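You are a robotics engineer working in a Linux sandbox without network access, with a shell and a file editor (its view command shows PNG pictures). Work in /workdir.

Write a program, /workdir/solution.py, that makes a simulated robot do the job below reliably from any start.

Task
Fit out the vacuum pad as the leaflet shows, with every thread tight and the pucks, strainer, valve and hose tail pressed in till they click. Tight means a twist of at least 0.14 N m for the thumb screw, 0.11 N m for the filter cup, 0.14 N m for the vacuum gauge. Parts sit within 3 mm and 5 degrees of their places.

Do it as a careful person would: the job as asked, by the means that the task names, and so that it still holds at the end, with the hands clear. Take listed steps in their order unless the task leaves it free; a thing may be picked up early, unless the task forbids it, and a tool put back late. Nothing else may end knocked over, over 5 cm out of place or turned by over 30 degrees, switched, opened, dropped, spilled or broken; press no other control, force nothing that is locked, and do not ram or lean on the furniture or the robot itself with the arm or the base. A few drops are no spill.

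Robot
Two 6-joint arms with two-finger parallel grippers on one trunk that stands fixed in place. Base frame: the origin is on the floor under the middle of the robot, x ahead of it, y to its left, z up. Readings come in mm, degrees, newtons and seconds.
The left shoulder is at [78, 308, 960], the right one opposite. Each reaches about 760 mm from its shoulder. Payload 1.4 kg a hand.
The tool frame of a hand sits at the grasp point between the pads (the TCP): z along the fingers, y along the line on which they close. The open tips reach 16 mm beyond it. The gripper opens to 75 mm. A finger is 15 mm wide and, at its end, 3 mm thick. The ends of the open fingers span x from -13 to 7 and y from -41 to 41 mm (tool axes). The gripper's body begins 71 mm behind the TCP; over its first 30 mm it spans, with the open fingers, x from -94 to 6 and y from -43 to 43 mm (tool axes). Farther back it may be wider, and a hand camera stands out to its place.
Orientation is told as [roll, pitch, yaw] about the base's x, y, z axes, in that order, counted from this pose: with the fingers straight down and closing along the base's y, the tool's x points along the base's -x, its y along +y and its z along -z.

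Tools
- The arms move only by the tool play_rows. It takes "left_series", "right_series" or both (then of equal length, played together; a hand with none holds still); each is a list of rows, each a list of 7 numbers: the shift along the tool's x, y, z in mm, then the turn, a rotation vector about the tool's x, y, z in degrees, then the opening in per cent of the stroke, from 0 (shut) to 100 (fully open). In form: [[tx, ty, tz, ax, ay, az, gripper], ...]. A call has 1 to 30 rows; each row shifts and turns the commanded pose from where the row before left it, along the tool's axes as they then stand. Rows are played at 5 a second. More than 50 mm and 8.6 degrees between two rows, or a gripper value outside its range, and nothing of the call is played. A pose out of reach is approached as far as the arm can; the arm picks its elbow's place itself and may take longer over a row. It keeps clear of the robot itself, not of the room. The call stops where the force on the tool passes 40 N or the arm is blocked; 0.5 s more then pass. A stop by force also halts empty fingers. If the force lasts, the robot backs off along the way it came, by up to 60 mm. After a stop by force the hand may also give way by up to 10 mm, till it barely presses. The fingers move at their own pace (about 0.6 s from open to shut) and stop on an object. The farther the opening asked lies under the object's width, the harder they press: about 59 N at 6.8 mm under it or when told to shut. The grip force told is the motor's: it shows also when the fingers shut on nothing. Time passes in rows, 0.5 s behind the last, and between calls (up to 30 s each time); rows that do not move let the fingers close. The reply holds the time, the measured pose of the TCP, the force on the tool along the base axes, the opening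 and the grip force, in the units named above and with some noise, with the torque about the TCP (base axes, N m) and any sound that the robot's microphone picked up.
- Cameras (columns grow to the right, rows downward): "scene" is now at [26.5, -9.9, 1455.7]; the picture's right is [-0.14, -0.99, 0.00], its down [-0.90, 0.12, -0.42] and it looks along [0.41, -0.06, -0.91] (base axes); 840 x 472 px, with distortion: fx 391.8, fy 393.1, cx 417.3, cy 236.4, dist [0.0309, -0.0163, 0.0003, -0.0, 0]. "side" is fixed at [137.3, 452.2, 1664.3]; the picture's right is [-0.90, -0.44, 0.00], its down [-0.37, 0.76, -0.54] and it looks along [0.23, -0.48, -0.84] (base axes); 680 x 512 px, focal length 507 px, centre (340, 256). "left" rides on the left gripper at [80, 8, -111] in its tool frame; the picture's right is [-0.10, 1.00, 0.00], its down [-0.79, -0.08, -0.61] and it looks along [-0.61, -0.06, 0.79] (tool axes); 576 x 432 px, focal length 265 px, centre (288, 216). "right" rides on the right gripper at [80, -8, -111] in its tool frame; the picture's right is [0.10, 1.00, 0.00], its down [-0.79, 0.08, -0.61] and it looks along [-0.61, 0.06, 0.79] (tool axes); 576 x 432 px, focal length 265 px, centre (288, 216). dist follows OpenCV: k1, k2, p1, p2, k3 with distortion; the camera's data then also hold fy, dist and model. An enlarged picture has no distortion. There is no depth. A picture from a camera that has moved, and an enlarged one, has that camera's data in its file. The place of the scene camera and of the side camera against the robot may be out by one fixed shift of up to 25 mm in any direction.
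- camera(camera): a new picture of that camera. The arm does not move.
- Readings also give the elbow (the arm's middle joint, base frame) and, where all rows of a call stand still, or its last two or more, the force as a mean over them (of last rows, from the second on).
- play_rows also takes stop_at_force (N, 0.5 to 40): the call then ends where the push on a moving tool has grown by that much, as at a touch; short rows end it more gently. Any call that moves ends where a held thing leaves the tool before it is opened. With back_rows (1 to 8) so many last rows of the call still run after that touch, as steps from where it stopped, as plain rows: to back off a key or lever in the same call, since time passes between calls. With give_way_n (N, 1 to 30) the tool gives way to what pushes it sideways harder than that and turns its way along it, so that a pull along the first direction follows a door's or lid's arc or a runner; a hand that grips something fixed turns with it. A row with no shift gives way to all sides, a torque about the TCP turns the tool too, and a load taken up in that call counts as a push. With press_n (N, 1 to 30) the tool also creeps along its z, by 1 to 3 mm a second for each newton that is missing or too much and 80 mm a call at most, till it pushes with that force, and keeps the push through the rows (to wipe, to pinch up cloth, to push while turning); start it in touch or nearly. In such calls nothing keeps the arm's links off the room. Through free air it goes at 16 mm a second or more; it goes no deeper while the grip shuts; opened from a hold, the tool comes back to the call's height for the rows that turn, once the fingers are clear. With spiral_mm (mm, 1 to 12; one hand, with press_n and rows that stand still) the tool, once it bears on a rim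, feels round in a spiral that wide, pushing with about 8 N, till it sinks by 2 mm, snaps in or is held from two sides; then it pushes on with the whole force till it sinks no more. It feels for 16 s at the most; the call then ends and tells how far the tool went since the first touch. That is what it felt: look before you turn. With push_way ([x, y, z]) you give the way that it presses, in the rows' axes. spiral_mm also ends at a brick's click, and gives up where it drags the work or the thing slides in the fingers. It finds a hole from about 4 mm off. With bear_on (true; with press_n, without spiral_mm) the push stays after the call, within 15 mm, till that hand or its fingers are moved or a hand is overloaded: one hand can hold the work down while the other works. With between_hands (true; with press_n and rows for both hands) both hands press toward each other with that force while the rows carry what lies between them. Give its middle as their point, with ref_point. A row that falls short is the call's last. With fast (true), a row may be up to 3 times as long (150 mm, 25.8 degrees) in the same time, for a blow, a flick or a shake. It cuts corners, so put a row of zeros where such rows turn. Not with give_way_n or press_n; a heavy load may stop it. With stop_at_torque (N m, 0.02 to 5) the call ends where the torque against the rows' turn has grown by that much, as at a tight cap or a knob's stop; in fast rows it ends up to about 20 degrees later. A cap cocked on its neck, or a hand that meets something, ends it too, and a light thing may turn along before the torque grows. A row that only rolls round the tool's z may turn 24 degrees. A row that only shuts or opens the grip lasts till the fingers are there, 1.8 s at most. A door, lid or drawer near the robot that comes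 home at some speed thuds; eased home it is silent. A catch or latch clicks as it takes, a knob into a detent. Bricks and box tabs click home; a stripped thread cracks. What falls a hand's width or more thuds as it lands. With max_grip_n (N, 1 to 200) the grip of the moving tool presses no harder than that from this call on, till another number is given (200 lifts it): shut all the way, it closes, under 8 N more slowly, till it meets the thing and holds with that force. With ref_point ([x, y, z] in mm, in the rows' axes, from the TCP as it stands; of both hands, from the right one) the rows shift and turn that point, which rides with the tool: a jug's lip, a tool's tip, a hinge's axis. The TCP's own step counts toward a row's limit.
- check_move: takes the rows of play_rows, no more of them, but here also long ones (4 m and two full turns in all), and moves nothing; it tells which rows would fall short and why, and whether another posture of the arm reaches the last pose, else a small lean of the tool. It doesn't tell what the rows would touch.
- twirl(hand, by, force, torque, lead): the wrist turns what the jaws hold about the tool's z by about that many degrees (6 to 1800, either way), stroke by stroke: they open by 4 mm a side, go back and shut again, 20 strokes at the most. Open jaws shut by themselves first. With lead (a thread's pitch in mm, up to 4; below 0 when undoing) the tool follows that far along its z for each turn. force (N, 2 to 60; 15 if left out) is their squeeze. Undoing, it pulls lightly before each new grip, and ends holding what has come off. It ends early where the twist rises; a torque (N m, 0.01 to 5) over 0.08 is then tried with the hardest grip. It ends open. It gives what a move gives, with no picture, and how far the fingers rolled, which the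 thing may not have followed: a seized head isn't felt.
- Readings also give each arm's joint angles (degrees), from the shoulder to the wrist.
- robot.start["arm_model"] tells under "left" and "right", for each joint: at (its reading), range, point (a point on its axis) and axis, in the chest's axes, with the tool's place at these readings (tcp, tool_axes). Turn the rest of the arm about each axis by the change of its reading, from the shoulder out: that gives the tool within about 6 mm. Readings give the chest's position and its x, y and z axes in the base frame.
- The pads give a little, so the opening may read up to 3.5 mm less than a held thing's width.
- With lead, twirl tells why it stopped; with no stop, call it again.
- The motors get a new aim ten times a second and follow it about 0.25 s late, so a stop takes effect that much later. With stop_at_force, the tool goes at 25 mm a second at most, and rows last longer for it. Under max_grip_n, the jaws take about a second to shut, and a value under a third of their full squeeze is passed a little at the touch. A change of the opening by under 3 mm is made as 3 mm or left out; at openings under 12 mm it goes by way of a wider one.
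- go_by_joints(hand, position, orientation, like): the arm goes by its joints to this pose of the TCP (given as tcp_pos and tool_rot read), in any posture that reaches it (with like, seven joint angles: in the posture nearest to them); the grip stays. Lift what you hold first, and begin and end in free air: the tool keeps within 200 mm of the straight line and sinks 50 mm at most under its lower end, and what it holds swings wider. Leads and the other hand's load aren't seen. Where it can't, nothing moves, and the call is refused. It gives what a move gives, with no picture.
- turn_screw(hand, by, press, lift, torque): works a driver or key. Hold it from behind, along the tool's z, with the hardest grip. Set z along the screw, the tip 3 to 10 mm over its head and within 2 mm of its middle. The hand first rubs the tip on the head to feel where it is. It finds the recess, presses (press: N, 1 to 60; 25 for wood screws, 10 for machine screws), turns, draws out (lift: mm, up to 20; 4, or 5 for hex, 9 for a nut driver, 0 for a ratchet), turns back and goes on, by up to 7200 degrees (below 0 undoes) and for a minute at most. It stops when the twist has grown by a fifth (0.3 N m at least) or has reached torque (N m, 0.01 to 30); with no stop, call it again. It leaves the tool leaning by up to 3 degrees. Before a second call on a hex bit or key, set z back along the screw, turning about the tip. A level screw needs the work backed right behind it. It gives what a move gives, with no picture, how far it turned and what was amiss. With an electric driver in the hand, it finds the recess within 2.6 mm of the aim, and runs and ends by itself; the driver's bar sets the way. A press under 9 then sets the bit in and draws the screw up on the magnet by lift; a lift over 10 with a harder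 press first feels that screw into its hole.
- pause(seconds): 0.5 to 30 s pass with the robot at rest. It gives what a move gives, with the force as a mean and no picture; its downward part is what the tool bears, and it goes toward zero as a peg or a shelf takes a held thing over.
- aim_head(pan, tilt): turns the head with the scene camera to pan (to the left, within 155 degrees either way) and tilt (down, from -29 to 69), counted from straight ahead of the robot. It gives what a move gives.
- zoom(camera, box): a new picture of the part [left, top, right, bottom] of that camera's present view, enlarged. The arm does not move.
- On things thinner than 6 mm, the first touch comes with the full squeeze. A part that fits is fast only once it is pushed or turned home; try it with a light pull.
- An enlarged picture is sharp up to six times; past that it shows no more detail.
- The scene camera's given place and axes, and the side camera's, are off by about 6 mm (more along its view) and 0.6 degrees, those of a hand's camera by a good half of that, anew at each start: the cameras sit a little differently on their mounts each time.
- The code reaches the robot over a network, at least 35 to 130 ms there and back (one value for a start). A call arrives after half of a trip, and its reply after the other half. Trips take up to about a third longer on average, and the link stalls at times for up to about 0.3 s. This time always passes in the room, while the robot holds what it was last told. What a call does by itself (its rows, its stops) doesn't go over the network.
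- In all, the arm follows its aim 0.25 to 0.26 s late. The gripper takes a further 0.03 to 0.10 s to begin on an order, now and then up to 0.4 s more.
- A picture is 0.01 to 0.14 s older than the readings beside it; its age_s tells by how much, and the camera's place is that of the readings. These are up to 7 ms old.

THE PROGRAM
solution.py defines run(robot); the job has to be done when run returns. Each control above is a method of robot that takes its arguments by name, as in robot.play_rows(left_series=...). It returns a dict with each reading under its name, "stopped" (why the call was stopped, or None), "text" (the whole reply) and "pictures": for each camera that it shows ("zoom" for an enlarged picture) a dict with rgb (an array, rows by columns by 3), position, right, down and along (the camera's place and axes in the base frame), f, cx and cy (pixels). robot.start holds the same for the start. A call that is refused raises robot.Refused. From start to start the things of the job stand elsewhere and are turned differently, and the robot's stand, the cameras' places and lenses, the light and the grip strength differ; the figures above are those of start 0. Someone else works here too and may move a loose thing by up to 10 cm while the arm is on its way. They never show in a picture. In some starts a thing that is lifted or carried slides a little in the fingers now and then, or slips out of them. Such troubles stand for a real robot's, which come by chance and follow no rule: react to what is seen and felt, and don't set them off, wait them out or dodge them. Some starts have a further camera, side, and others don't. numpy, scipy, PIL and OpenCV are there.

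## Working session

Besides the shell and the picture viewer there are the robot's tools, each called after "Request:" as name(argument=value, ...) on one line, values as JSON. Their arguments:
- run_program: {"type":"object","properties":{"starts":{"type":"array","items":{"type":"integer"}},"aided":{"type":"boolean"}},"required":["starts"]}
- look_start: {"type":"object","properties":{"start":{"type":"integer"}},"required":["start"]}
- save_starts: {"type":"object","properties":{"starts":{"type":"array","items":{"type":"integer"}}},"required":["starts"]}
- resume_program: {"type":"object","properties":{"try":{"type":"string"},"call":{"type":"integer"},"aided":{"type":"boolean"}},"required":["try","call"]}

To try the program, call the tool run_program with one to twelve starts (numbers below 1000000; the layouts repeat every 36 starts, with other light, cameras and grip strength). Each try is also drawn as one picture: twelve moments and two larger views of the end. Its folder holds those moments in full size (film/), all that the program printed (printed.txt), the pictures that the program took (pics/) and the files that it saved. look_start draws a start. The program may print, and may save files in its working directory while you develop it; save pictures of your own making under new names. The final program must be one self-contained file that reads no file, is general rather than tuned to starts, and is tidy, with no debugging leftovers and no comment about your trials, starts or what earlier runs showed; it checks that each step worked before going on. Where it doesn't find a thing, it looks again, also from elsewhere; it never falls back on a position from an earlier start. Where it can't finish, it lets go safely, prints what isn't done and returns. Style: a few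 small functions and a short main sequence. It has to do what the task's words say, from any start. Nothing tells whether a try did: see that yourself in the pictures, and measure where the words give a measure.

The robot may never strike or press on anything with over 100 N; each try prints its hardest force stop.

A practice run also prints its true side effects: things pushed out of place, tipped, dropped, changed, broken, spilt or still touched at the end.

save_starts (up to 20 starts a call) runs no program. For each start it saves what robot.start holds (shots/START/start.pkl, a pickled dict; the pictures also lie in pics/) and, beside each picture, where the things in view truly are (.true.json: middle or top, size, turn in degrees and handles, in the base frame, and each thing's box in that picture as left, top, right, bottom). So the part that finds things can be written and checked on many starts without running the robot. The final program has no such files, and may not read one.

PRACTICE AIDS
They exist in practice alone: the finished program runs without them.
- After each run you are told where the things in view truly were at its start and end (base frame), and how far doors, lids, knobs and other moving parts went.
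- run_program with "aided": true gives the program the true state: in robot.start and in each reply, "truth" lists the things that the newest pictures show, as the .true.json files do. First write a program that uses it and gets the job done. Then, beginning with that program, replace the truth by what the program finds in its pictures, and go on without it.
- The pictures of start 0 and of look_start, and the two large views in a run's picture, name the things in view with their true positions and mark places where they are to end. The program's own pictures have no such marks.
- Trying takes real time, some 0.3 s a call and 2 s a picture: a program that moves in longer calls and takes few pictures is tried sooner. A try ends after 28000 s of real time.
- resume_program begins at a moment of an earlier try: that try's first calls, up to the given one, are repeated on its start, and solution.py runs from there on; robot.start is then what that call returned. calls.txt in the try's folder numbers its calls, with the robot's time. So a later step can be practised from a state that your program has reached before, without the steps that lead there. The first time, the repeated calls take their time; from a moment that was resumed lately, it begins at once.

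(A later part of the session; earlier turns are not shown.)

```bash
cd /workdir; cat src/a_geometry.py src/b_shapes.py
```

```text
import collections
import functools
import itertools
import re

import cv2
import numpy as np
from numpy.linalg import inv, norm
from scipy.linalg import block_diag
from scipy.optimize import least_squares
from scipy.spatial import ConvexHull
from scipy.spatial.transform import Rotation


class Trouble(Exception):
    """A step did not go as planned."""


class Misfit(Trouble):
    """A part does not sit on its seat, while all else is as it was."""


def note(*words):  # DEBUG
    print(*[round(float(w), 2) if isinstance(w, (float, np.floating)) else w for w in words], file=LOG[0], flush=True)  # DEBUG
LOG = [None]; PROBE = [lambda *a: None]  # DEBUG
def shot(*args, **options): SHOT[0](*args, **options)  # DEBUG
SHOT = [lambda *args, **options: None]  # DEBUG
# ---------------------------------------------------------------- geometry (mm, degrees)

X, Y, Z = np.eye(3)
DOWN = np.diag([-1.0, 1, -1])


def unit(v):
    return v / np.maximum(norm(v, axis=-1, keepdims=True), 1e-9)


def pose(place=(0, 0, 0), axes=np.eye(3)):
    """Homogeneous transforms from places and rotation matrices; both may be stacks."""
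    place = np.asarray(place, float)
    T = np.zeros(np.broadcast_shapes(place.shape[:-1], axes.shape[:-2]) + (4, 4))
    T[..., :3, :3], T[..., :3, 3], T[..., 3, 3] = axes, place, 1
    return T


def turn(axis, angle=1.0):
    """Rotation by angle * |axis| degrees about the axis."""
    vector = np.asarray(angle, float)[..., None] * axis
    axes = Rotation.from_rotvec(vector.reshape(-1, 3), degrees=True).as_matrix()
    return pose(axes=axes.reshape(vector.shape + (3,)))


def rotvec(T):
    return Rotation.from_matrix(T[..., :3, :3]).as_rotvec(degrees=True)


def step(v):
    """The transform of a shift v[:3] and a rotation vector v[3:]."""
    return pose(v[:3]) @ turn(v[3:])


def gap(A, B):
    """The step that leads from pose A to pose B, in the axes of A."""
    D = inv(A) @ B
    return np.concatenate([D[..., :3, 3], rotvec(D)], -1)


def carry(T, points):
    return points @ np.swapaxes(T[..., :3, :3], -1, -2) + (T[..., None, :3, 3] if T.ndim > 2 else T[:3, 3])


def angle_between(a, b):
    return np.degrees(np.arccos(np.clip((unit(a) * unit(b)).sum(-1), -1, 1)))


def swing(a, b):
    """The shortest rotation that lays direction a on direction b."""
    return turn(unit(np.cross(a, b) + 1e-7 * np.cross(a, [0.6, 0.8, 0.1])), angle_between(a, b))


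def about(point, T):
    """T applied about a point instead of the origin."""
    return pose(point) @ T @ pose(-np.asarray(point, float))


def ease(share):
    return (1 - np.cos(np.pi * share)) / 2


# ---------------------------------------------------------------- arm kinematics

SIDES = {"left": -1, "right": 1}
SHOULDER, UPPER, FORE, CRANK, WRIST, TOOL = 20, 264, 245, 60, 74, np.array([44, 0, 166.4])
LOWEST, HIGHEST = np.array([-148, -88, 22, -88, 2, -118]), np.array([173, 118, 175, 88, 178, 118])


def arm_base(side):
    return np.array([60.0, -300 * side, 960])


def forward(side, q):
    """Tool poses for joint angles q[..., 6]."""
    q = np.moveaxis(q, -1, 0)
    return (pose(arm_base(side)) @ turn(Z, side * q[0]) @ pose(SHOULDER * X) @ turn(Y, q[1]) @ pose(UPPER * Z)
            @ turn(Y, q[2]) @ pose([-CRANK, 0, FORE]) @ turn(Y, q[3]) @ pose(WRIST * Z)
            @ turn(X, side * (q[4] - 90)) @ turn(Z, side * q[5]) @ pose(TOOL))


def inverse(side, T, offsets=0):
    """Elbow-up joint angles for tool poses, and their margin to the joint limits (below 0: out of reach)."""
    wrist = T[..., :3, 3] - T[..., :3, :3] @ TOOL - arm_base(side)
    heading = np.arctan2(wrist[..., 1], wrist[..., 0])
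    M = (turn(Z, -np.degrees(heading)) @ T)[..., :3, :3]
    pitch = np.arctan2(M[..., 0, 2], M[..., 2, 2]) % (2 * np.pi)
    out = np.hypot(wrist[..., 0], wrist[..., 1]) - SHOULDER - WRIST * np.sin(pitch)
    up, fore = wrist[..., 2] - WRIST * np.cos(pitch), np.hypot(FORE, CRANK)
    stretch = (out ** 2 + up ** 2 - UPPER ** 2 - fore ** 2) / (2 * UPPER * fore)
    bend = np.arccos(np.clip(stretch, -1, 1))
    lean = np.arctan2(out, up) - np.arctan2(fore * np.sin(bend), UPPER + fore * np.cos(bend))
    elbow = bend + np.arctan2(CRANK, FORE)
    q = np.degrees(np.stack([side * heading, lean, elbow, pitch - lean - elbow,
                             np.pi / 2 - side * np.arcsin(np.clip(M[..., 1, 2], -1, 1)),
                             side * np.arctan2(M[..., 1, 0], M[..., 1, 1])], -1)) - offsets
    return q, np.minimum(q - LOWEST, HIGHEST - q).min(-1) - 100 * np.maximum(stretch - 1, 0)


# ---------------------------------------------------------------- shapes of the things

def box(material, xs, ys, zs):
    return material, np.array(list(itertools.product(xs, ys, zs)), float)


def lathe(material, profile, at=np.eye(4), sides=32):
    """A convex piece turned about z from a profile of (radius, height) pairs."""
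    around = turn(Z, np.arange(sides) * 360 / sides)[:, :3, 0]
    return material, carry(at, np.vstack([r * around + z * Z for r, z in profile]))


def drum(material, radius, low, high, chamfer=0.0, **options):
    profile = [(radius - chamfer, low), (radius, low + chamfer), (radius, high - chamfer), (radius - chamfer, high)]
    return lathe(material, sorted(set(profile)), **options)


def hole(material, x, y, z, radius):
    """A round mark on a level face; it runs clockwise, as the material lies outside."""
    return material, np.array([x, y, z]) + radius * turn(Z, np.arange(20) * -18)[:, :3, 0]


def frame(material, x, y, z, way):
    """A rectangular mark on a level face, with the material inside (way 1) or outside (way -1)."""
    return material, np.array([[x, y, z], [-x, y, z], [-x, -y, z], [x, -y, z]], float)[::way]


def skin(corners, spacing):
    """Points spread over the surface of a convex piece."""
    points = []
    for triangle in corners[ConvexHull(corners).simplices]:
        n = int(norm(triangle - np.roll(triangle, 1, 0), axis=1).max() / spacing) + 1
        points += [np.array([i, j, n - i - j]) / n @ triangle for i in range(n + 1) for j in range(n + 1 - i)]
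    points = np.vstack([corners, points])
    return points[np.unique(np.rint(points / spacing * 1.3), axis=0, return_index=True)[1]]


class Shape:
    """A rigid body made of convex pieces, with samples along its edges and marks."""

    def __init__(self, pieces, marks=(), spacing=1.5):
        self.pieces, self.planes, edges = pieces, [], []
        for material, corners in pieces:
            hull = ConvexHull(corners)
            self.planes.append(np.unique(hull.equations.round(5), axis=0))
            for face, others in enumerate(hull.neighbors):
                for k, other in enumerate(others):
                    a, b = hull.equations[[face, other], :3]
                    if face < other and a @ b < 0.9999:
                        edges.append((material, *corners[np.delete(hull.simplices[face], k)], a, b, a + b))
        for material, line in marks:
            edges += [(material, p, q, Z, Z, np.cross(q - p, Z)) for p, q in zip(line, np.roll(line, -1, 0))]
        material, start, end, face_a, face_b, outward = (np.array(column) for column in zip(*edges))
        length = norm(end - start, axis=1)
        count = np.ceil(length / spacing).astype(int)
        edge, part = np.repeat(np.arange(len(count)), count), np.concatenate([(np.arange(n) + 0.5) / n for n in count])
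        self.points = start[edge] + (end - start)[edge] * part[:, None]
        self.material, self.length = material[edge], (length / count)[edge]
        self.tangent, self.outward = unit(end - start)[edge], unit(outward)[edge]
        self.face_a, self.face_b = face_a[edge], face_b[edge]
        bend = (self.face_a * self.face_b).sum(1)
        self.drawn = (bend < 0.3) | (bend > 0.9999)
        self.rim = ~self.drawn & (bend < 0.75) & (np.maximum(abs(self.face_a[:, 2]), abs(self.face_b[:, 2])) > 0.99)
        self.holes = np.reshape([line.mean(0) for _, line in marks if len(line) > 4], (-1, 3))
        self.corners = np.vstack([corners for _, corners in pieces])
        self.middle = (self.corners.min(0) + self.corners.max(0)) / 2
        self.radius = norm(self.corners - self.middle, axis=1).max()
        self.skin = np.vstack([skin(corners, 5 * spacing) for _, corners in pieces])

    def blocks(self, points, eye):
        """Which of the points this shape hides from the eye (both in its own frame)."""
        hidden, ray = np.zeros(len(points), bool), eye - points
        for (material, _), planes in zip(self.pieces, self.planes):
            if material != "clear":
                height, climb = points @ planes[:, :3].T + planes[:, 3] + 0.06, ray @ planes[:, :3].T
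                cross = -height / np.where(climb == 0, 1e-9, climb)
                hidden |= np.where(climb < 0, cross, 0).max(1, initial=0) < np.where(climb < 0, 0.7, cross).min(1)
        return hidden


class Thing:
    def __init__(self, kind, T, shape=None):
        self.kind, self.T, self.shape = kind, T, shape or SHAPES[kind]
        self.score = self.quality = self.shown = 0  # how well it matched a picture, and how much of its outline showed
        self.threaded = False  # whether it has been turned into a thread

    def middle(self):
        return carry(self.T, self.shape.middle)

    def hides(self, points, eye):
        back = inv(self.T)
        return self.shape.blocks(carry(back, points), carry(back, eye))

    def outline(self, eye, others=(), rims=False):
        """Indices of the edge samples that show from the eye, with or without the soft rims of round faces."""
        shape, own_eye = self.shape, carry(inv(self.T), eye)
        a, b = (((own_eye - shape.points) * face).sum(1) > 0 for face in (shape.face_a, shape.face_b))
        index = np.flatnonzero((a != b) | (a & b & shape.drawn) | (rims & shape.rim & (a & b | (shape.material == "clear"))))
        index = index[~shape.blocks(shape.points[index], own_eye)]
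        for other in others:
            index = index[~other.hides(carry(self.T, shape.points[index]), eye)]
        return index


PUCK_HOLES = list(itertools.product((38, -38), (27, -27)))
BOARD = box("pine", (-140, 140), (-115, 115), (0, 18))
PLATE = box("metal", (-89.3, 89.3), (-74.7, 74.7), (-17, 0))
SIDEWAYS = pose([0, 0, 8.5]) @ turn(X, -90)
SHAPES = {
    "pad": Shape([PLATE, box("wood", (-106, 134), (-183, 87), (-37, -17))],
                 [frame("metal", 81.6, 66.6, 0, -1), frame("metal", 68.4, 53.4, 0, 1), hole("metal", 0, 0, 0, 6)]
                 + [hole("metal", x, y, 0, 3.3) for x, y in PUCK_HOLES]
                 + [hole("wood", 114, y, -17, 4.5) for y in (-50, 50)]
                 + [hole("wood", x, -145, -17, 3) for x in (-40, 40)], spacing=3),
    "plate": Shape([PLATE], spacing=8),
    "left board": Shape([BOARD], [hole("pine", -110, y, 18, 3.6) for y in (75, 25, -25, -75)]
                        + [hole("pine", x, -90, 18, 4.6) for x in (-20, 80)], spacing=4),
    "right board": Shape([BOARD, drum("beech", 3.5, 18, 29, at=pose([-11, 81, 0]), sides=8)],
                         [hole("pine", -110, y, 18, r) for y, r in ((80, 4.6), (25, 6.2), (-30, 3.3), (-85, 3.3))]
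                         + [hole("pine", x, 80, 18, 4.6) for x in (-60, 100)], spacing=4),
    "leaflet": Shape([("paper", carry(turn(Y, 29), box("paper", (0, 2), (-217, 217), (0, 302))[1])),
                      box("paper", (15, 190), (-217, 217), (0, 3))], spacing=8),
    "manifold": Shape([box("metal", (-82, 82), (-18, 18), (0, 24)), box("metal", (-55, 55), (-48, -18), (0, 6)),
                       drum("brass", 14, 24, 30, 0.8, at=pose(-28 * X)), drum("brass", 3.5, 30, 41, 0.8, at=pose(-28 * X)),
                       drum("brass", 7, 18, 34, at=SIDEWAYS, sides=6), drum("brass", 2.5, 34, 46, 0.6, at=SIDEWAYS)],
                      [hole("metal", x, 0, 24, 4.6) for x in (-67, 22, 66.5)] + [hole("metal", x, -36, 6, 3.8) for x in (-40, 40)],
                      spacing=2.5),
    "screw": Shape([drum("black", 11, 20, 32, 0.8), drum("black", 6.5, 0, 20), drum("steel", 2.5, -14, 0, 0.6)]),
    "puck": Shape([drum("blue", 10, 0, 8, 0.8), drum("blue", 3, -9, 0, 0.6)]),
    "strainer": Shape([drum("bronze", 9.5, 0, 8, 0.8), drum("bronze", 5.5, -8, 0, 0.6)]),
    "long strip": Shape([box("black", (-81, 81), (-5.7, 5.7), (-6.1, 6.1))], spacing=2),
    "short strip": Shape([box("black", (-53, 53), (-5.7, 5.7), (-6.1, 6.1))], spacing=2),
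    "fence": Shape([box("beech", (-70, 70), (-7.6, 7.6), (0, 35.6))]
                   + [drum("beech", 4, -12, 0, 0.6, at=pose(x * X)) for x in (-50, 50)], spacing=2),
    "cartridge": Shape([drum("cream", 9, 0, 24, 0.5)], [hole("cream", 0, 0, 24, 4)]),
    "cup": Shape([drum("clear", 18, 0, 36.8, 0.5), drum("clear", 18, 36.8, 40, 0.5)]),
    "gauge": Shape([drum("black", 21, 11, 30, 1.8), drum("brass", 7, 0, 11, sides=6), drum("brass", 4, -11, 0, 0.6)],
                   [hole("black", 0, 0, 30, 19.2), ("paper", hole("paper", 0, 0, 30, 19.2)[1][::-1])]),
    "hose tail": Shape([drum("brass", 7.5, 0, 14, 0.8), drum("brass", 4.2, 14, 32.5, 0.8), drum("brass", 4, -11, 0, 0.6)]),
    "valve": Shape([drum("red", 10, 18, 28, 1.2), drum("brass", 8, 0, 18, 0.6), drum("brass", 4, -11, 0, 0.6)]),
}

# how many there are, what gives them away, the size of such a patch, the quality of a sure match, tilts at which they lie
Part = collections.namedtuple("Part", "count clues patch sure rests")
PARTS = {
    "manifold": Part(1, ["brass"], 14, 0.62, []),
    "fence": Part(1, ["beech"], 30, 0.72, []),
    "puck": Part(4, ["blue"], 10, 0.7, [51, 90]),
    "valve": Part(1, ["red"], 8, 0.55, [80, 90]),
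    "long strip": Part(2, ["black"], 10, 0.8, []),
    "short strip": Part(2, ["black"], 10, 0.76, []),
    "gauge": Part(1, ["whiter", "black"], 30, 0.52, [54, 90]),
    "screw": Part(2, ["black"], 14, 0.62, [78, 90]),
    "strainer": Part(1, ["bronze"], 10, 0.72, [64, 90]),
    "hose tail": Part(1, ["brass"], 8, 0.62, [75, 90, 105]),
    "cartridge": Part(1, ["whiter"], 12, 0.6, [90]),
    "cup": Part(1, ["greener"], 30, 0.5, [90]),
}
WEIGHTS = {"manifold": 4.6}  # newtons

FINGER = [(16, -6, 3), (-12, -32, 7), (-42, -60, 17), (-58, -103, 22), (-71, -103, 22)]  # z, back edge, thickness


def finger_pieces(way, swell):
    rings = [box("dark", (back - swell, 6 + swell), (-way * swell / 2, way * (thick + swell)), (z,))[1] for z, back, thick in FINGER]
    return [("dark", np.vstack(pair)) for pair in zip(rings, rings[1:])]


FINGERS = {way: Shape(finger_pieces(way, 1.2), spacing=20) for way in (1, -1)}
PALM = [box("dark", (-106, 12), (-49, 49), (-121, -65)), box("dark", (-81, -7), (-38, 38), (-206, -109)),
        box("dark", (0, 108), (-30, 30), (-148, -100))]
FINGER_SKIN = np.vstack([skin(corners + [0, 0, extra], spacing)
                         for (_, corners), spacing, extra in zip(finger_pieces(1, 0), (6, 16, 30, 40), (0.7, 2, 5, 5))])
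PALM_SKIN = np.vstack([skin(corners, 36) for _, corners in PALM])


def hand_skin(*widths):
    """Points on a hand with its fingers at these widths, in the tool's frame."""
    return np.vstack([PALM_SKIN] + [(FINGER_SKIN + width / 2 * Y) * [1, way, 1] for width in widths for way in (1, -1)])


class Relief:
    """The height of the things over every square millimetre, also grown sideways by some margins."""

    CORNER, SIZE, MARGINS = np.array([0, -800]), np.array([1000, 1600]), (0, 1, 2, 4, 7)

    def __init__(self, things, table):
        self.table, height = table, np.full(self.SIZE, table, np.float32)
        height[:165] = 905  # the robot's stand
        self.holes = np.vstack([carry(thing.T, thing.shape.holes) for thing in things])
        for thing in things:
            for (_, corners), planes in zip(thing.shape.pieces, thing.shape.planes):
                corners = carry(thing.T, corners)[:, :2] - self.CORNER
                (x0, y0), (x1, y1) = np.clip([corners.min(0), corners.max(0) + 1], 0, self.SIZE).astype(int)
                planes = planes @ inv(thing.T)
                cells = np.mgrid[x0:x1, y0:y1].transpose(1, 2, 0) + self.CORNER
                rising = planes[:, 2] > -1e-3
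                levels = -(cells @ planes[:, :2].T + planes[:, 3]) / np.where(rising, planes[:, 2].clip(1e-3), planes[:, 2])
                top, bottom = levels[..., rising].min(-1), levels[..., ~rising].max(-1)
                if thing.kind == "pad":
                    x, y, z = np.moveaxis(carry(inv(thing.T), np.dstack([cells, top])), -1, 0)
                    top -= 5 * (z > -1) * (abs(np.maximum(abs(x) - 75, abs(y) - 60)) < 6.6)  # the groove
                height[x0:x1, y0:y1] = np.maximum(height[x0:x1, y0:y1], np.where(top > bottom, top, 0))
        discs = [cv2.getStructuringElement(cv2.MORPH_ELLIPSE, (2 * r + 1,) * 2) for r in self.MARGINS]
        self.heights = np.stack([cv2.dilate(height, disc) for disc in discs], -1)
        self.floor = cv2.erode(height, discs[2])

    def cells(self, points):
        return tuple(np.moveaxis(np.clip(np.rint(points[..., :2]).astype(int) - self.CORNER, 0, self.SIZE - 1), -1, 0))

    def under(self, points):
        return self.heights[self.cells(points)]

    def depth(self, points):
        """How deep points lie in the things, not counting those that just graze a side."""
        return self.floor[self.cells(points)] - points[..., 2]

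    def rest(self, thing):
        """The pose in which a thing comes to rest when it is let down from about its present one."""
        T, points = thing.T, thing.shape.points[::2]
        if T[2, 2] > 0.9 and points[:, 2].min() < -8:
            near_hole = norm(carry(T, points)[:, None, :2] - self.holes[:, :2], axis=2).min(1) < 9
            points = points[(points[:, 2] > -0.1) | ~near_hole]
        for reach in 4, 2, 0.7, 0.3:
            tilts = np.mgrid[-3:4, -3:4, :1].reshape(3, -1).T * reach
            poses = about(carry(T, thing.shape.middle), turn(tilts)) @ T
            lifts = self.depth(carry(poses, points)).max(1)
            best = (lifts + 0.04 * norm(tilts, axis=1)).argmin()
            T = pose(lifts[best] * Z) @ poses[best]
        return T

    def sink(self, poses, points, eye):
        """The poses, each moved along the eye's line of sight to the lowest place that is free for its points."""
        placed = carry(poses, points)
        rays = placed.mean(1) - eye
        heights = self.table + np.array([0, 6, 12, 18, 20, 28, 37, 50])[:, None] - placed[..., 2].min(1)
        shifts = rays * (heights / rays[:, 2])[..., None]
        buried = (self.depth(placed + shifts[:, :, None]) > 1.5).mean(-1)
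        return pose(shifts[np.maximum(buried, 0.06).argmin(0), np.arange(len(poses))]) @ poses

    def bears(self, poses, points):
        """Whether, in each pose, the points rest on something on all sides of their middle."""
        placed = carry(poses, points)
        touching = placed[..., 2] < self.under(placed)[..., 3] + 4
        spans = (placed - placed.mean(1, keepdims=True)) @ turn(Z, np.arange(0, 360, 30))[:, :3, 0].T
        return ((spans > -8) & touching[..., None]).any(1).all(1)

    def room(self, poses, points):
        """For each pose, how many of the margins its points keep; 0 is a collision."""
        kept = []
        for chunk in np.array_split(poses, len(poses) // 500 + 1):
            placed = carry(chunk, points)
            kept.append((placed[..., 2:] > self.under(placed)).all(1).sum(1))
        return np.concatenate(kept)
```

```bash
cd /workdir; cat src/c_vision.py
```

```text
# ---------------------------------------------------------------- fitting shapes to pictures

class View:
    """An undistorted picture with the pose and the lens of its camera."""

    def __init__(self, rgb, C, focal, centre, white=np.ones(3)):
        self.rgb, self.C, self.focal, self.centre, self.white = rgb, C, focal, centre, white
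        self.eye, self.size = C[:3, 3], np.array(rgb.shape[1::-1])

    def project(self, points):
        local = (points - self.eye) @ self.C[:3, :3]
        return local[..., :2] / np.maximum(local[..., 2:], 1) * self.focal + self.centre

    def ray(self, pixels):
        flat = (pixels - self.centre) / self.focal
        return np.concatenate([flat, np.ones_like(flat[..., :1])], -1) @ self.C[:3, :3].T

    def on_level(self, pixels, z):
        ray = self.ray(pixels)
        return self.eye + ray * (z - self.eye[2]) / np.minimum(ray[..., 2:], -1e-3)

    def scale(self, point):
        """Pixels per millimetre at a point."""
        return self.focal / max((point - self.eye) @ self.C[:3, 2], 1)

    def inside(self, pixels, rim=2):
        return ((pixels >= rim) & (pixels <= self.size - 1 - rim)).all(-1)

    def sample(self, pixels, image=None):
        grid = pixels.reshape(len(pixels), -1, 2).astype(np.float32)
        image = self.rgb if image is None else image
        values = cv2.remap(image, grid, None, cv2.INTER_LINEAR, borderMode=cv2.BORDER_REPLICATE)
        return values.reshape(pixels.shape[:-1] + image.shape[2:])

    def edges(self, thing, others=(), rims=False):
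        """The visible edge samples of a thing: indices, points, pixels and outward normals in the picture."""
        index = thing.outline(self.eye, others, rims)
        points, axes = carry(thing.T, thing.shape.points[index]), thing.T[:3, :3].T
        pixels = self.project(points)
        along = self.project(points + 0.1 * thing.shape.tangent[index] @ axes) - pixels
        outward = self.project(points + 0.1 * thing.shape.outward[index] @ axes) - pixels
        normals = unit(along[:, ::-1] * [1, -1])
        normals *= np.where((normals * outward).sum(1) < 0, -1, 1)[:, None]
        weights = thing.shape.length[index] * norm(along, axis=1) / (0.1 * self.scale(thing.middle()))
        return index, points, pixels, normals, weights


def view_of(picture, C=None):
    if C is None:
        axes = np.column_stack([picture["right"], picture["down"], picture["along"]])
        C = pose(picture["position"], Rotation.from_matrix(axes).as_matrix())
    rgb = cv2.GaussianBlur(picture["rgb"].astype(np.float32), (0, 0), 0.7)
    return View(rgb, C, picture["f"], np.array([picture["cx"], picture["cy"]]) - 0.5)


def nearest_edges(view, pixels, normals, reach):
    """Along each normal, the offset in pixels and the strength of the likeliest edge."""
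    pitch = max(0.5, reach / 12)
    offsets = np.arange(-np.ceil(reach / pitch) - 3, np.ceil(reach / pitch) + 3.5) * pitch
    line, across = pixels[:, None] + normals[:, None] * offsets[:, None], normals[:, None, ::-1] * [1, -1]
    profile = np.mean([view.sample(line + k * max(1, pitch) * across) for k in (-2, -1, 0, 1, 2)], 0)
    strength = norm(np.diff(np.log(profile + 25), axis=1), axis=2) / min(pitch, 1)
    slope = norm(np.diff((profile / 255) ** 2.2, axis=1), axis=2)
    offsets = (offsets[1:] + offsets[:-1]) / 2
    peak = (slope >= np.roll(slope, 1, 1)) & (slope >= np.roll(slope, -1, 1)) & (abs(offsets) <= reach)
    score = peak * np.sqrt(strength) * np.exp(-(offsets / reach) ** 2)
    rows, best = np.arange(len(pixels)), np.clip(score.argmax(1), 1, len(offsets) - 2)
    before, top, after = (slope[rows, best + k] for k in (-1, 0, 1))
    fine = np.clip(0.5 * (before - after) / np.minimum(before - 2 * top + after, -1e-9), -1, 1)
    return offsets[best] + fine * pitch, strength[rows, best] * (score[rows, best] > 0)


def dark_peak(view, pixel):
    """The middle of the tip of a dark shape that points upward near a pixel."""
    grid = pixel + np.mgrid[-24:24:0.2, -24:24:0.2].T
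    grey = view.sample(grid).mean(2)
    dark = grid[grey <= (grey.min() + np.median(grey[:50])) / 2]
    return dark[dark[:, 1] < dark[:, 1].min() + 5].mean(0)


def edge_equations(view, thing, others, reach):
    """Rows (d pixel / d step of the thing about its middle), offsets and weights of its edges; reach in mm."""
    _, points, pixels, normals, lengths = view.edges(thing, others)
    seen = view.inside(pixels)
    points, pixels, normals, lengths = points[seen], pixels[seen], normals[seen], lengths[seen]
    if not len(points):
        return np.zeros((0, 6)), np.zeros(0), np.zeros(0)
    scale = view.scale(thing.middle())
    offsets, strength = nearest_edges(view, pixels, normals, max(1.5, reach * scale))
    shift = np.stack([((view.project(points + 0.01 * e) - pixels) * normals).sum(1) * 100 for e in (X, Y, Z)], 1)
    rows = np.hstack([shift, np.radians(np.cross(points - thing.middle(), shift))])
    return rows / scale, offsets / scale, np.clip(strength / 0.08, 0, 1) ** 2 * lengths


def fit(thing, view, others, spread, axes=np.eye(3)):
    """Pull the thing's pose onto the edges in the view; spread says how far (mm, degrees) it may be out on the axes.

    A seventh unknown is the amount by which blur makes its outline swell."""
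    scaled = block_diag(axes, axes, 1) / np.append(np.repeat(spread, 6 // len(spread)), 0.2)
    prior, total = scaled @ scaled.T, np.zeros(7)
    for reach in 2.5, 1.5, 1, 0.6, 0.5:
        rows, offsets, weights = edge_equations(view, thing, others, reach)
        rows, change = np.column_stack([rows, np.ones(len(rows))]), np.zeros(7)
        for _ in range(6):
            agree = 1 / (1 + ((offsets - rows @ change) / (reach / 3)) ** 2)
            weighted = rows.T * (weights * agree ** 2 / max(reach / 2, 0.4) ** 2 / 5)
            change = np.linalg.solve(weighted @ rows + prior, weighted @ offsets - prior @ total)
        total[:6] += change[:6]
        thing.T = pose(change[:3]) @ about(thing.middle(), turn(change[3:6])) @ thing.T


def tones(view, rgb=None):
    """Log brightness, warmth and greenness against the view's white; woods have next to no greenness."""
    logs = np.log(((view.rgb if rgb is None else rgb) + 6) / (view.white + 6)).astype(np.float32)
    return logs @ np.float32([[1 / 3, 1, -1], [1 / 3, 0, 1.62], [1 / 3, -1, -0.62]])


COLOURS = {  # ranges of brightness, warmth and greenness
    "metal": [(-0.6, 0.5), (-0.06, 0.08), (-0.04, 0.04)], "steel": [(-0.9, 0.5), (-0.1, 0.25), (-0.05, 0.06)],
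    "wood": [(-1.4, -0.2), (0.45, 0.72), (-0.08, 0.05)], "pine": [(-1.0, 0.1), (0.3, 0.5), (-0.01, 0.14)],
    "beech": [(-1.8, -0.1), (0.72, 1.08), (-0.08, 0.05)], "bronze": [(-1.9, -0.3), (1.08, 2), (-0.15, 0.1)],
    "brass": [(-1.8, 0.2), (0.6, 2.2), (0.18, 0.9)], "cream": [(-0.7, 0.6), (0, 0.5), (0, 0.16)],
    "black": [(-3.5, -1.25), (-0.15, 0.42), (-0.08, 0.08)], "dark": [(-3.5, -1.0), (-0.2, 0.3), (-0.1, 0.1)],
    "blue": [(-2.2, 0), (-2.5, -0.65), (0.1, 1.2)], "red": [(-2.2, 0), (0.5, 2.5), (-2.5, -0.5)],
    "clear": [(-2, 0.3), (-0.2, 0.55), (0.02, 0.3)], "paper": [(-0.45, 0.5), (-0.05, 0.15), (-0.04, 0.06)],
}


def likeness(tone, material, close=False):
    """From 0 to 1, how much the tones look like the material; from close by, gloss and shade tell more."""
    low, high = np.array(COLOURS[material], np.float32).T
    return np.exp(-(tone - tone.clip(low, high)) ** 2 @ np.float32([0.4, 0.18, 0.03] if close else [0.2, 0.06, 0.02]) ** -2)


def patch(view, point, half, pitch):
    """A square view about the point, half mm to each side and with pitch mm to a pixel; from close by it is level."""
    size, sight = 2 * int(half / pitch) + 1, point - view.eye
    axis = -Z if norm(sight) < 2 * half else unit(sight)
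    C = about(view.eye, swing(view.C[:3, 2], axis)) @ view.C
    small = View(np.zeros((size, size, 3)), C, sight @ axis / pitch, np.zeros(2), view.white)
    small.centre = size // 2 - small.project(point)
    pixels = view.project(small.eye + sight @ axis * small.ray(np.mgrid[:size, :size].T))
    spots = 0.3 * pitch * view.focal / norm(sight) * np.array([[1, 1], [1, -1], [-1, 1], [-1, -1]])
    small.rgb = np.mean([view.sample(pixels + spot) for spot in spots], 0)
    return small, view.inside(pixels)


def cover(view, things, grow):
    """A mask of the pixels that the things cover, grown by some millimetres."""
    mask = np.zeros(view.rgb.shape[:2], np.uint8)
    for thing in things:
        for _, corners in thing.shape.pieces:
            line = cv2.convexHull(np.rint(view.project(carry(thing.T, corners))).astype(np.int32))
            cv2.fillConvexPoly(mask, line, 1)
            cv2.polylines(mask, [line], True, 1, int(2 * grow * view.scale(thing.middle())) + 1)
    return mask > 0


class Matcher:
    """Scores poses of a shape near a point by the edges and colours that a view shows along its outline."""

    def __init__(self, view, shape, point, radius, taken=()):
        pitch = max(shape.radius / 150, radius / 40, 0.5)
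        self.view, valid = patch(view, point, 1.3 * shape.radius + radius + 15, pitch)
        self.span, self.materials = int(radius / pitch), sorted(set(shape.material))
        inset = max(2, 0.5 + np.clip(3 / view.scale(point), 0, 1.2) / pitch)
        logs = cv2.GaussianBlur(np.log(self.view.rgb + 25), (0, 0), 0.7)
        slope_u, slope_v = cv2.Sobel(logs, -1, 1, 0) / 8, cv2.Sobel(logs, -1, 0, 1) / 8
        steep, square = np.sqrt((slope_u ** 2 + slope_v ** 2).sum(2)) + 1e-6, np.ones((3, 3))
        crest = (steep / cv2.dilate(steep, square)) ** 4 * (1 - np.exp(-(steep / 0.03) ** 2))
        tone, free = tones(self.view), ~cover(self.view, taken, 0)
        alike = [likeness(tone, material, norm(point - view.eye) < 400) * free for material in self.materials]
        self.answers = np.zeros((len(alike), 16) + valid.shape, np.float32)
        for k, way in enumerate(turn(Z, np.arange(16) * 22.5)[:, :2, 0].astype(np.float32)):
            edge = crest * (((way[0] * slope_u + way[1] * slope_v) ** 2).sum(2) / steep ** 2) ** 3
            edge = cv2.GaussianBlur(cv2.dilate(edge, square), (0, 0), 0.8)
            for m, colour in enumerate(alike):
                within = np.roll(colour, np.rint(inset * way[::-1]).astype(int), (0, 1))
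                self.answers[m, k] = np.where(valid, (0.2 + 0.8 * within) * (0.25 + 0.75 * edge) - 0.45, 0)

    def slide(self, thing, others, span):
        """Shift the thing to its best place across the view; sets its score and, from 0 to 1, its quality."""
        index, _, pixels, normals, weights = self.view.edges(thing, others, True)
        windows = np.lib.stride_tricks.sliding_window_view(self.answers, (2 * span + 1,) * 2, (2, 3))
        u, v = np.clip(np.rint(pixels).astype(int) - span, 0, windows.shape[2] - 1).T
        way = np.rint(np.arctan2(normals[:, 1], normals[:, 0]) / np.pi * 8).astype(int) % 16
        material = np.searchsorted(self.materials, thing.shape.material[index])
        scores = np.tensordot(weights.astype(np.float32), windows[material, way, v, u], 1)
        middle, eye = thing.middle(), self.view.eye
        ray = self.view.ray(self.view.project(middle) + np.unravel_index(scores.argmax(), scores.shape)[::-1] - span)
        steep = self.view.C[2, 2] < -0.5
        thing.T = pose(eye + ray * ((middle - eye)[2] / ray[2] if steep else norm(middle - eye) / norm(ray)) - middle) @ thing.T
        thing.score, thing.shown = scores.max(), weights.sum()
        thing.quality = 0.45 + thing.score / max(thing.shown, 1)
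        return thing


def locate(view, kind, poses, radius, others=(), spread=(10, 10), keep=3, taken=(), axes=np.eye(3)):
    """The thing that fits the view best, starting from the poses shifted by up to radius mm.

    The others may hide it, and the pixels of the things that are taken do not count for it."""
    things = [Thing(kind, T) for T in poses]
    matcher = Matcher(view, things[0].shape, np.mean([thing.middle() for thing in things], 0), radius, taken)
    for span in matcher.span, matcher.span // 4:
        things = sorted((matcher.slide(thing, others, span) for thing in things), key=lambda thing: -thing.score)[:4 * keep]
    for thing in things[:keep]:
        fit(thing, view, others, spread, axes)
        matcher.slide(thing, others, 0)
    return max(things[:keep], key=lambda thing: thing.score)


def scatter(thing, view, angles, depth, count):
    """Poses around the thing's own: turned by up to the angles about x, y, z and moved along the line of sight."""
    spread = np.vstack([np.zeros(4), (np.arange(1, count)[:, None] * np.sqrt([2, 3, 5, 7])) % 1 * 2 - 1])
    middle = thing.middle()
    return pose(middle + spread[:, 3:] * depth * unit(middle - view.eye)) @ turn(spread[:, :3] * angles) @ pose(-middle) @ thing.T


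def refine(view, thing, others=(), radius=6, angles=(2, 2, 2), depth=3, spread=(5, 5)):
    """A thing located again near its present pose."""
    return locate(view, thing.kind, scatter(thing, view, angles, depth, 16), radius, others, spread)


def search(view, thing, others, radius, angle=6):
    """A large thing located again, though it may be far out in place and in attitude."""
    found = locate(view, thing.kind, scatter(thing, view, angle, radius / 2, 60), radius, others, keep=6)
    for _ in range(2):
        again = locate(view, thing.kind, scatter(found, view, 3, 14, 24), 18, others, keep=4)
        found = max(found, again, key=lambda thing: thing.quality)
    return found
```

```bash
cd /workdir; cat src/e_arm.py
```

```text
# ---------------------------------------------------------------- the arms

# joint offsets, displacement of the base, displacement of the camera, sag under gravity
ERROR_SIZES = np.array([3, 3, 3, 3, 3, 5] + [8, 8, 8, 0.8, 0.8, 0.8] + [3, 3, 4, 0.4, 0.4, 0.4] + [0.6] * 4)
LAGS = np.outer([-1, 1], [0.2, 0.7, 0.6, 0.42, 0.4, 0.42])  # degrees by which each joint trails, going down and going up
STIFFNESS = np.array([80, 80, 80, 10, 10, 10])  # N m per radian
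FINGER_ENDS = np.array([[5.2, -39.05, 14], [5.2, 39.05, 14]])  # the middles of the open fingers' ends, in the tool's frame


class Link:
    """The robot, with its latest readings."""

    def __init__(self, robot):
        self.robot, self.reply = robot, robot.start
        self.clicked = False  # whether a part was heard to snap in, and not to pop out again

    def call(self, control, **arguments):
        try:
            reply = getattr(self.robot, control)(**arguments)
        except self.robot.Refused as refusal:
            raise Trouble(f"{control} was refused: {refusal}") from refusal
        if "left_tcp_pos" in reply:
            self.reply = reply
            self.clicked = ("snap" in reply["text"] or self.clicked) and not re.search(r"\bpop\b", reply["text"])
            for line in reply["text"].split("\n"):  # DEBUG
                if "heard" in line: note("   <<", line)  # DEBUG
        return reply

    def zoom(self, camera, middle, width, size):
        """An enlarged picture about a pixel, kept within a picture of that size."""
        extent = np.minimum(np.rint(width * size / size[0]), size)
        corner = np.rint(np.clip(middle - extent / 2, 0, size - extent))
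        return self.call("zoom", camera=camera, box=[int(k) for k in (*corner, *(corner + extent))])["pictures"]["zoom"]


class Hand:
    """One arm, with a model of how its true pose differs from its readings."""

    def __init__(self, link, name):
        self.link, self.name, self.side = link, name, SIDES[name]
        self.white, self.opening = np.full(3, 200.0), 75.0
        self.lags = LAGS.copy()
        self.wanted = self.way = np.zeros(6)  # the joint angles that the last move was to end at, and their way there
        self.aim, self.parked = self.read_pose(), False
        self.held = self.hold = self.width = None  # the thing in the fingers, its pose in the tool's frame, its width
        self.source = None  # the tool's pose as it took that thing
        s = self.side
        axes = np.array([[0.0973 * s, -0.7875, -0.6086], [0.9952, 0.0768 * s, 0.0597 * s], [0, -0.6116, 0.7912]])
        self.mount = pose([80.5, -8 * s, -111], Rotation.from_matrix(axes).as_matrix())
        self.lens = view_of(link.robot.start["pictures"][name], self.mount)
        self.forget()

    def forget(self):
        self.errors, self.sightings = np.zeros(len(ERROR_SIZES)), []
        self.lens.rgb[:] = 0  # the brightest that each pixel has been, so that only the fingers stay dark

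    def reading(self, what):
        return self.link.reply[f"{self.name}_{what}"]

    def joints(self):
        return np.delete(self.reading("joint angles"), 2)

    def read_pose(self):
        axes = Rotation.from_euler("xyz", self.reading("tool_rot"), degrees=True).as_matrix()
        return pose(self.reading("tcp_pos"), axes @ DOWN)

    def truly(self, read, errors=None):
        """The true tool pose for a pose as read."""
        errors = self.errors if errors is None else errors
        q = inverse(self.side, read)[0]
        upper, fore, hand = np.moveaxis(np.sin(np.radians(np.cumsum(q[..., 1:4], -1))), -1, 0)
        zero, (a, b, c, d) = 0 * upper, errors[18:]
        sag = np.stack([zero, a * (upper + 0.6 * fore), b * fore, c * hand, d * np.cos(np.radians(q[..., 4])), zero], -1)
        return self.base(errors) @ forward(self.side, q + errors[:6] + sag) @ inv(forward(self.side, q)) @ read

    def base(self, errors):
        return about([430, 0, 780], step(errors[6:12]))

    def as_read(self, true):
        read = true
        for _ in range(4):
            read = read @ inv(self.truly(read)) @ true
        return read

    def reach(self, true):
        """Joint readings for true tool poses, and their margin to the limits."""
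        a, b = self.errors[18:20]
        return inverse(self.side, inv(self.base(self.errors)) @ true, self.errors[:6] + [0, 1.2 * a, b, 0, 0, 0])

    def pose(self):
        return self.truly(self.read_pose())

    def camera_mount(self, errors=None):
        return self.mount @ step((self.errors if errors is None else errors)[12:18])

    def learn(self, view, seen):
        """Refit the error model, given a whole view with the fingers open and the camera's true pose for it."""
        self.sightings.append((self.read_pose(), seen))
        self.lens.rgb = np.maximum(self.lens.rgb, view.rgb)
        reads, cameras = (np.array(column) for column in zip(*self.sightings))
        ends = np.array([dark_peak(self.lens, pixel) for pixel in self.lens.project(FINGER_ENDS)])

        def misfit(x):
            errors = x * ERROR_SIZES
            mount = self.camera_mount(errors)
            apart = gap(self.truly(reads, errors) @ mount, cameras) / [0.6, 0.6, 0.5, 0.12, 0.12, 0.12]
            beside = (self.lens.project(carry(self.mount @ inv(mount), FINGER_ENDS)) - ends) / 0.2 * (len(reads) > 4)
            return np.concatenate([apart.ravel(), beside.ravel(), x])

        self.errors = least_squares(misfit, self.errors / ERROR_SIZES, loss="soft_l1", f_scale=2, max_nfev=15).x * ERROR_SIZES

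    def fingers(self):
        return [Thing("finger", self.pose() @ pose(way * self.reading("grip_width") / 2 * Y), FINGERS[way]) for way in (1, -1)]

    def look(self, point=None, half=0):
        """A view from the hand's camera, enlarged to half mm around the point if one is given."""
        C = self.pose() @ self.camera_mount()
        if point is None:
            picture = self.link.call("camera", camera=self.name)["pictures"][self.name]
        else:
            whole = View(self.lens.rgb, C, self.lens.focal, self.lens.centre)
            width = max(2 * half * whole.scale(point) * 1.4, whole.size[0] / 6)
            picture = self.link.zoom(self.name, whole.project(point), width, whole.size)
        view = view_of(picture, C)
        view.white = self.white
        return view

    def go(self, read):
        """Go to a pose (as read) by the joints, after which the commanded pose is known exactly."""
        angles = Rotation.from_matrix(read[:3, :3] @ DOWN).as_euler("xyz", degrees=True)
        reply = self.link.call("go_by_joints", hand=self.name, position=read[:3, 3].tolist(), orientation=angles.tolist(),
                               like=np.insert(inverse(self.side, read)[0], 2, 0).tolist())
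        self.aim, self.parked = self.read_pose() if reply["stopped"] else read, False

    def play(self, aims, openings=None, **options):
        """Command these poses (as read) one after the other, splitting steps that are too long for a row."""
        rows = []
        for aim, self.opening in zip(aims, [self.opening] * len(aims) if openings is None else openings):
            way = gap(self.aim, aim)
            count = int(max(norm(way[:3]) / 49, norm(way[3:]) / 8.5) / (3 if options.get("fast") else 1)) + 1
            for target in [self.aim @ step(way * (k + 1) / count) for k in range(count)]:
                row = gap(self.aim, target)
                rows.append([*row[:3].round(1), *row[3:].round(2), min(100, self.opening / 0.75)])  # as fine as the robot takes it
                self.aim, self.parked = self.aim @ step(np.array(rows[-1][:6])), False
        for start in range(0, len(rows), 30):
            reply = self.link.call("play_rows", **{f"{self.name}_series": np.array(rows[start:start + 30]).tolist()}, **options)
            if reply["stopped"]:
                self.aim = self.read_pose()
                break
        if self.held is not None:
            self.held.T = self.pose() @ self.hold
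        if reply["stopped"]:
            raise Trouble(reply["stopped"])

    def lead(self, poses, push=(0, 0, 0)):
        """Commands for true poses that lead each joint by its friction and by what it gives under the push (N)."""
        reads = self.as_read(poses)
        q = inverse(self.side, reads)[0]
        motion = np.diff(np.vstack([self.joints(), q]), axis=0)
        for k in range(1, len(q)):
            motion[k] += 0.6 * motion[k - 1]
        tips = forward(self.side, q[:, None] + np.vstack([np.zeros(6), np.eye(6) * 0.01]))[..., :3, 3]
        levers = (tips[:, 1:] - tips[:, :1]) / np.radians(0.01) / 1000
        weight = WEIGHTS.get(self.held.kind, 0) if self.held else 0
        way = np.clip(motion / 0.25, -1, 1)
        self.wanted, self.way = q[-1], way[-1]
        ahead = self.lags[0] + (self.lags[1] - self.lags[0]) * (1 + way) / 2
        ahead += np.degrees((levers * (push + weight * Z)[..., None, :]).sum(-1) / STIFFNESS)
        return forward(self.side, q + ahead) @ inv(forward(self.side, q)) @ reads

    def follow(self, poses, push=(0, 0, 0), rest=1, **options):
        aims = self.lead(np.array(poses), push)
        self.play(np.concatenate([aims] + [aims[-1:]] * rest), **options)

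    def line(self, target, pace=25, turning=7.5, **options):
        """Go straight to a true pose with at most pace mm and turning degrees to a row."""
        here = self.pose()
        way = gap(here, target)
        count = int(max(norm(way[:3]) / pace, norm(way[3:]) / turning)) + 1
        shares = np.arange(1, count + 1)[:, None] / count
        self.follow(here @ pose(shares * way[:3]) @ turn(shares * way[3:]), **options)

    def adapt(self):
        """After a move through free air, correct the lags by what the joints have fallen short."""
        short = self.wanted - inverse(self.side, self.read_pose())[0]
        if abs(short).max() < 1.5:
            self.lags += 0.15 * short.clip(-0.6, 0.6) * (np.outer([-1, 1], self.way) > 0.9)
            self.lags = self.lags.clip(LAGS - 0.6, LAGS + 0.6)

    def settle(self, target, tolerance=1.5):
        """Come down on a true pose from just above it, and again if the joints' friction leaves the tool off it."""
        aim, blocked = target, 0
        for _ in range(4):
            self.line(hover(aim, 10), 12, rest=0)
            self.line(aim, 3)
            left = (target - self.pose())[:3, 3]
            note("  settle", left)  # DEBUG
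            if left[2] < -3.5:
                blocked += 1
            else:
                self.adapt()
                aim = pose(0.4 * left) @ aim
            if norm(left) < tolerance or blocked == 2:
                break

    def grip(self, opening, force=200):
        """Open or shut the fingers; returns how wide they then are."""
        self.play([self.aim], [opening], max_grip_n=force)
        return self.reading("grip_width")

    def travel(self, target, relief, opening=None):
        """Swing to a true pose along the joints, raised as far as the things on the way call for."""
        ends = inverse(self.side, np.array([self.read_pose(), self.as_read(target)]))[0]
        points = hand_skin(self.opening)
        if self.held:
            points = np.vstack([points, carry(self.hold, self.held.shape.skin)])

        def raised(shares, angles):
            q = ends[0] + np.outer(shares, ends[1] - ends[0]) + np.outer(angles, [0, -1, 0, 1, 0, 0])
            return forward(self.side, np.clip(q, LOWEST + 2, HIGHEST - 2))

        for angle in range(0, 40, 2):
            placed = carry(self.truly(raised(np.linspace(0, 1, 50), [angle])), points)
            if (placed[..., 2] - relief.under(placed)[..., -1]).min() > 10:
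                break
        across = int(2 + (abs(ends[1] - ends[0]) / [8, 8, 8, 13, 13, 15]).max())
        ramp = ease(np.arange(1, angle // 3 + 2) / (angle // 3 + 1)) * angle if angle else []
        shares = [0] * len(ramp) + [*ease(np.arange(1, across + 1) / across)] + [1] * len(ramp)
        angles = [*ramp] + [angle] * across + [angle - a for a in ramp]
        self.opening = self.opening if opening is None else opening
        self.follow(self.truly(raised(shares, angles)), fast=True)
        before = self.read_pose()  # DEBUG
        self.go(self.aim)
        if norm(gap(before, self.read_pose())[:3]) > 2.5: note("anchor", self.name, gap(before, self.read_pose()))  # DEBUG
        if norm(gap(self.read_pose(), self.aim)[:3]) > 25:
            raise Trouble(f"the {self.name} arm did not get to its aim")
        self.adapt()

    def park(self, relief=None):
        """Move out of the head camera's view."""
        place = pose([150, -480 * self.side, 1000], DOWN)
        if not self.parked:
            if relief:
                self.travel(self.truly(place), relief)
            else:
                self.go(place)
            self.parked = True
```

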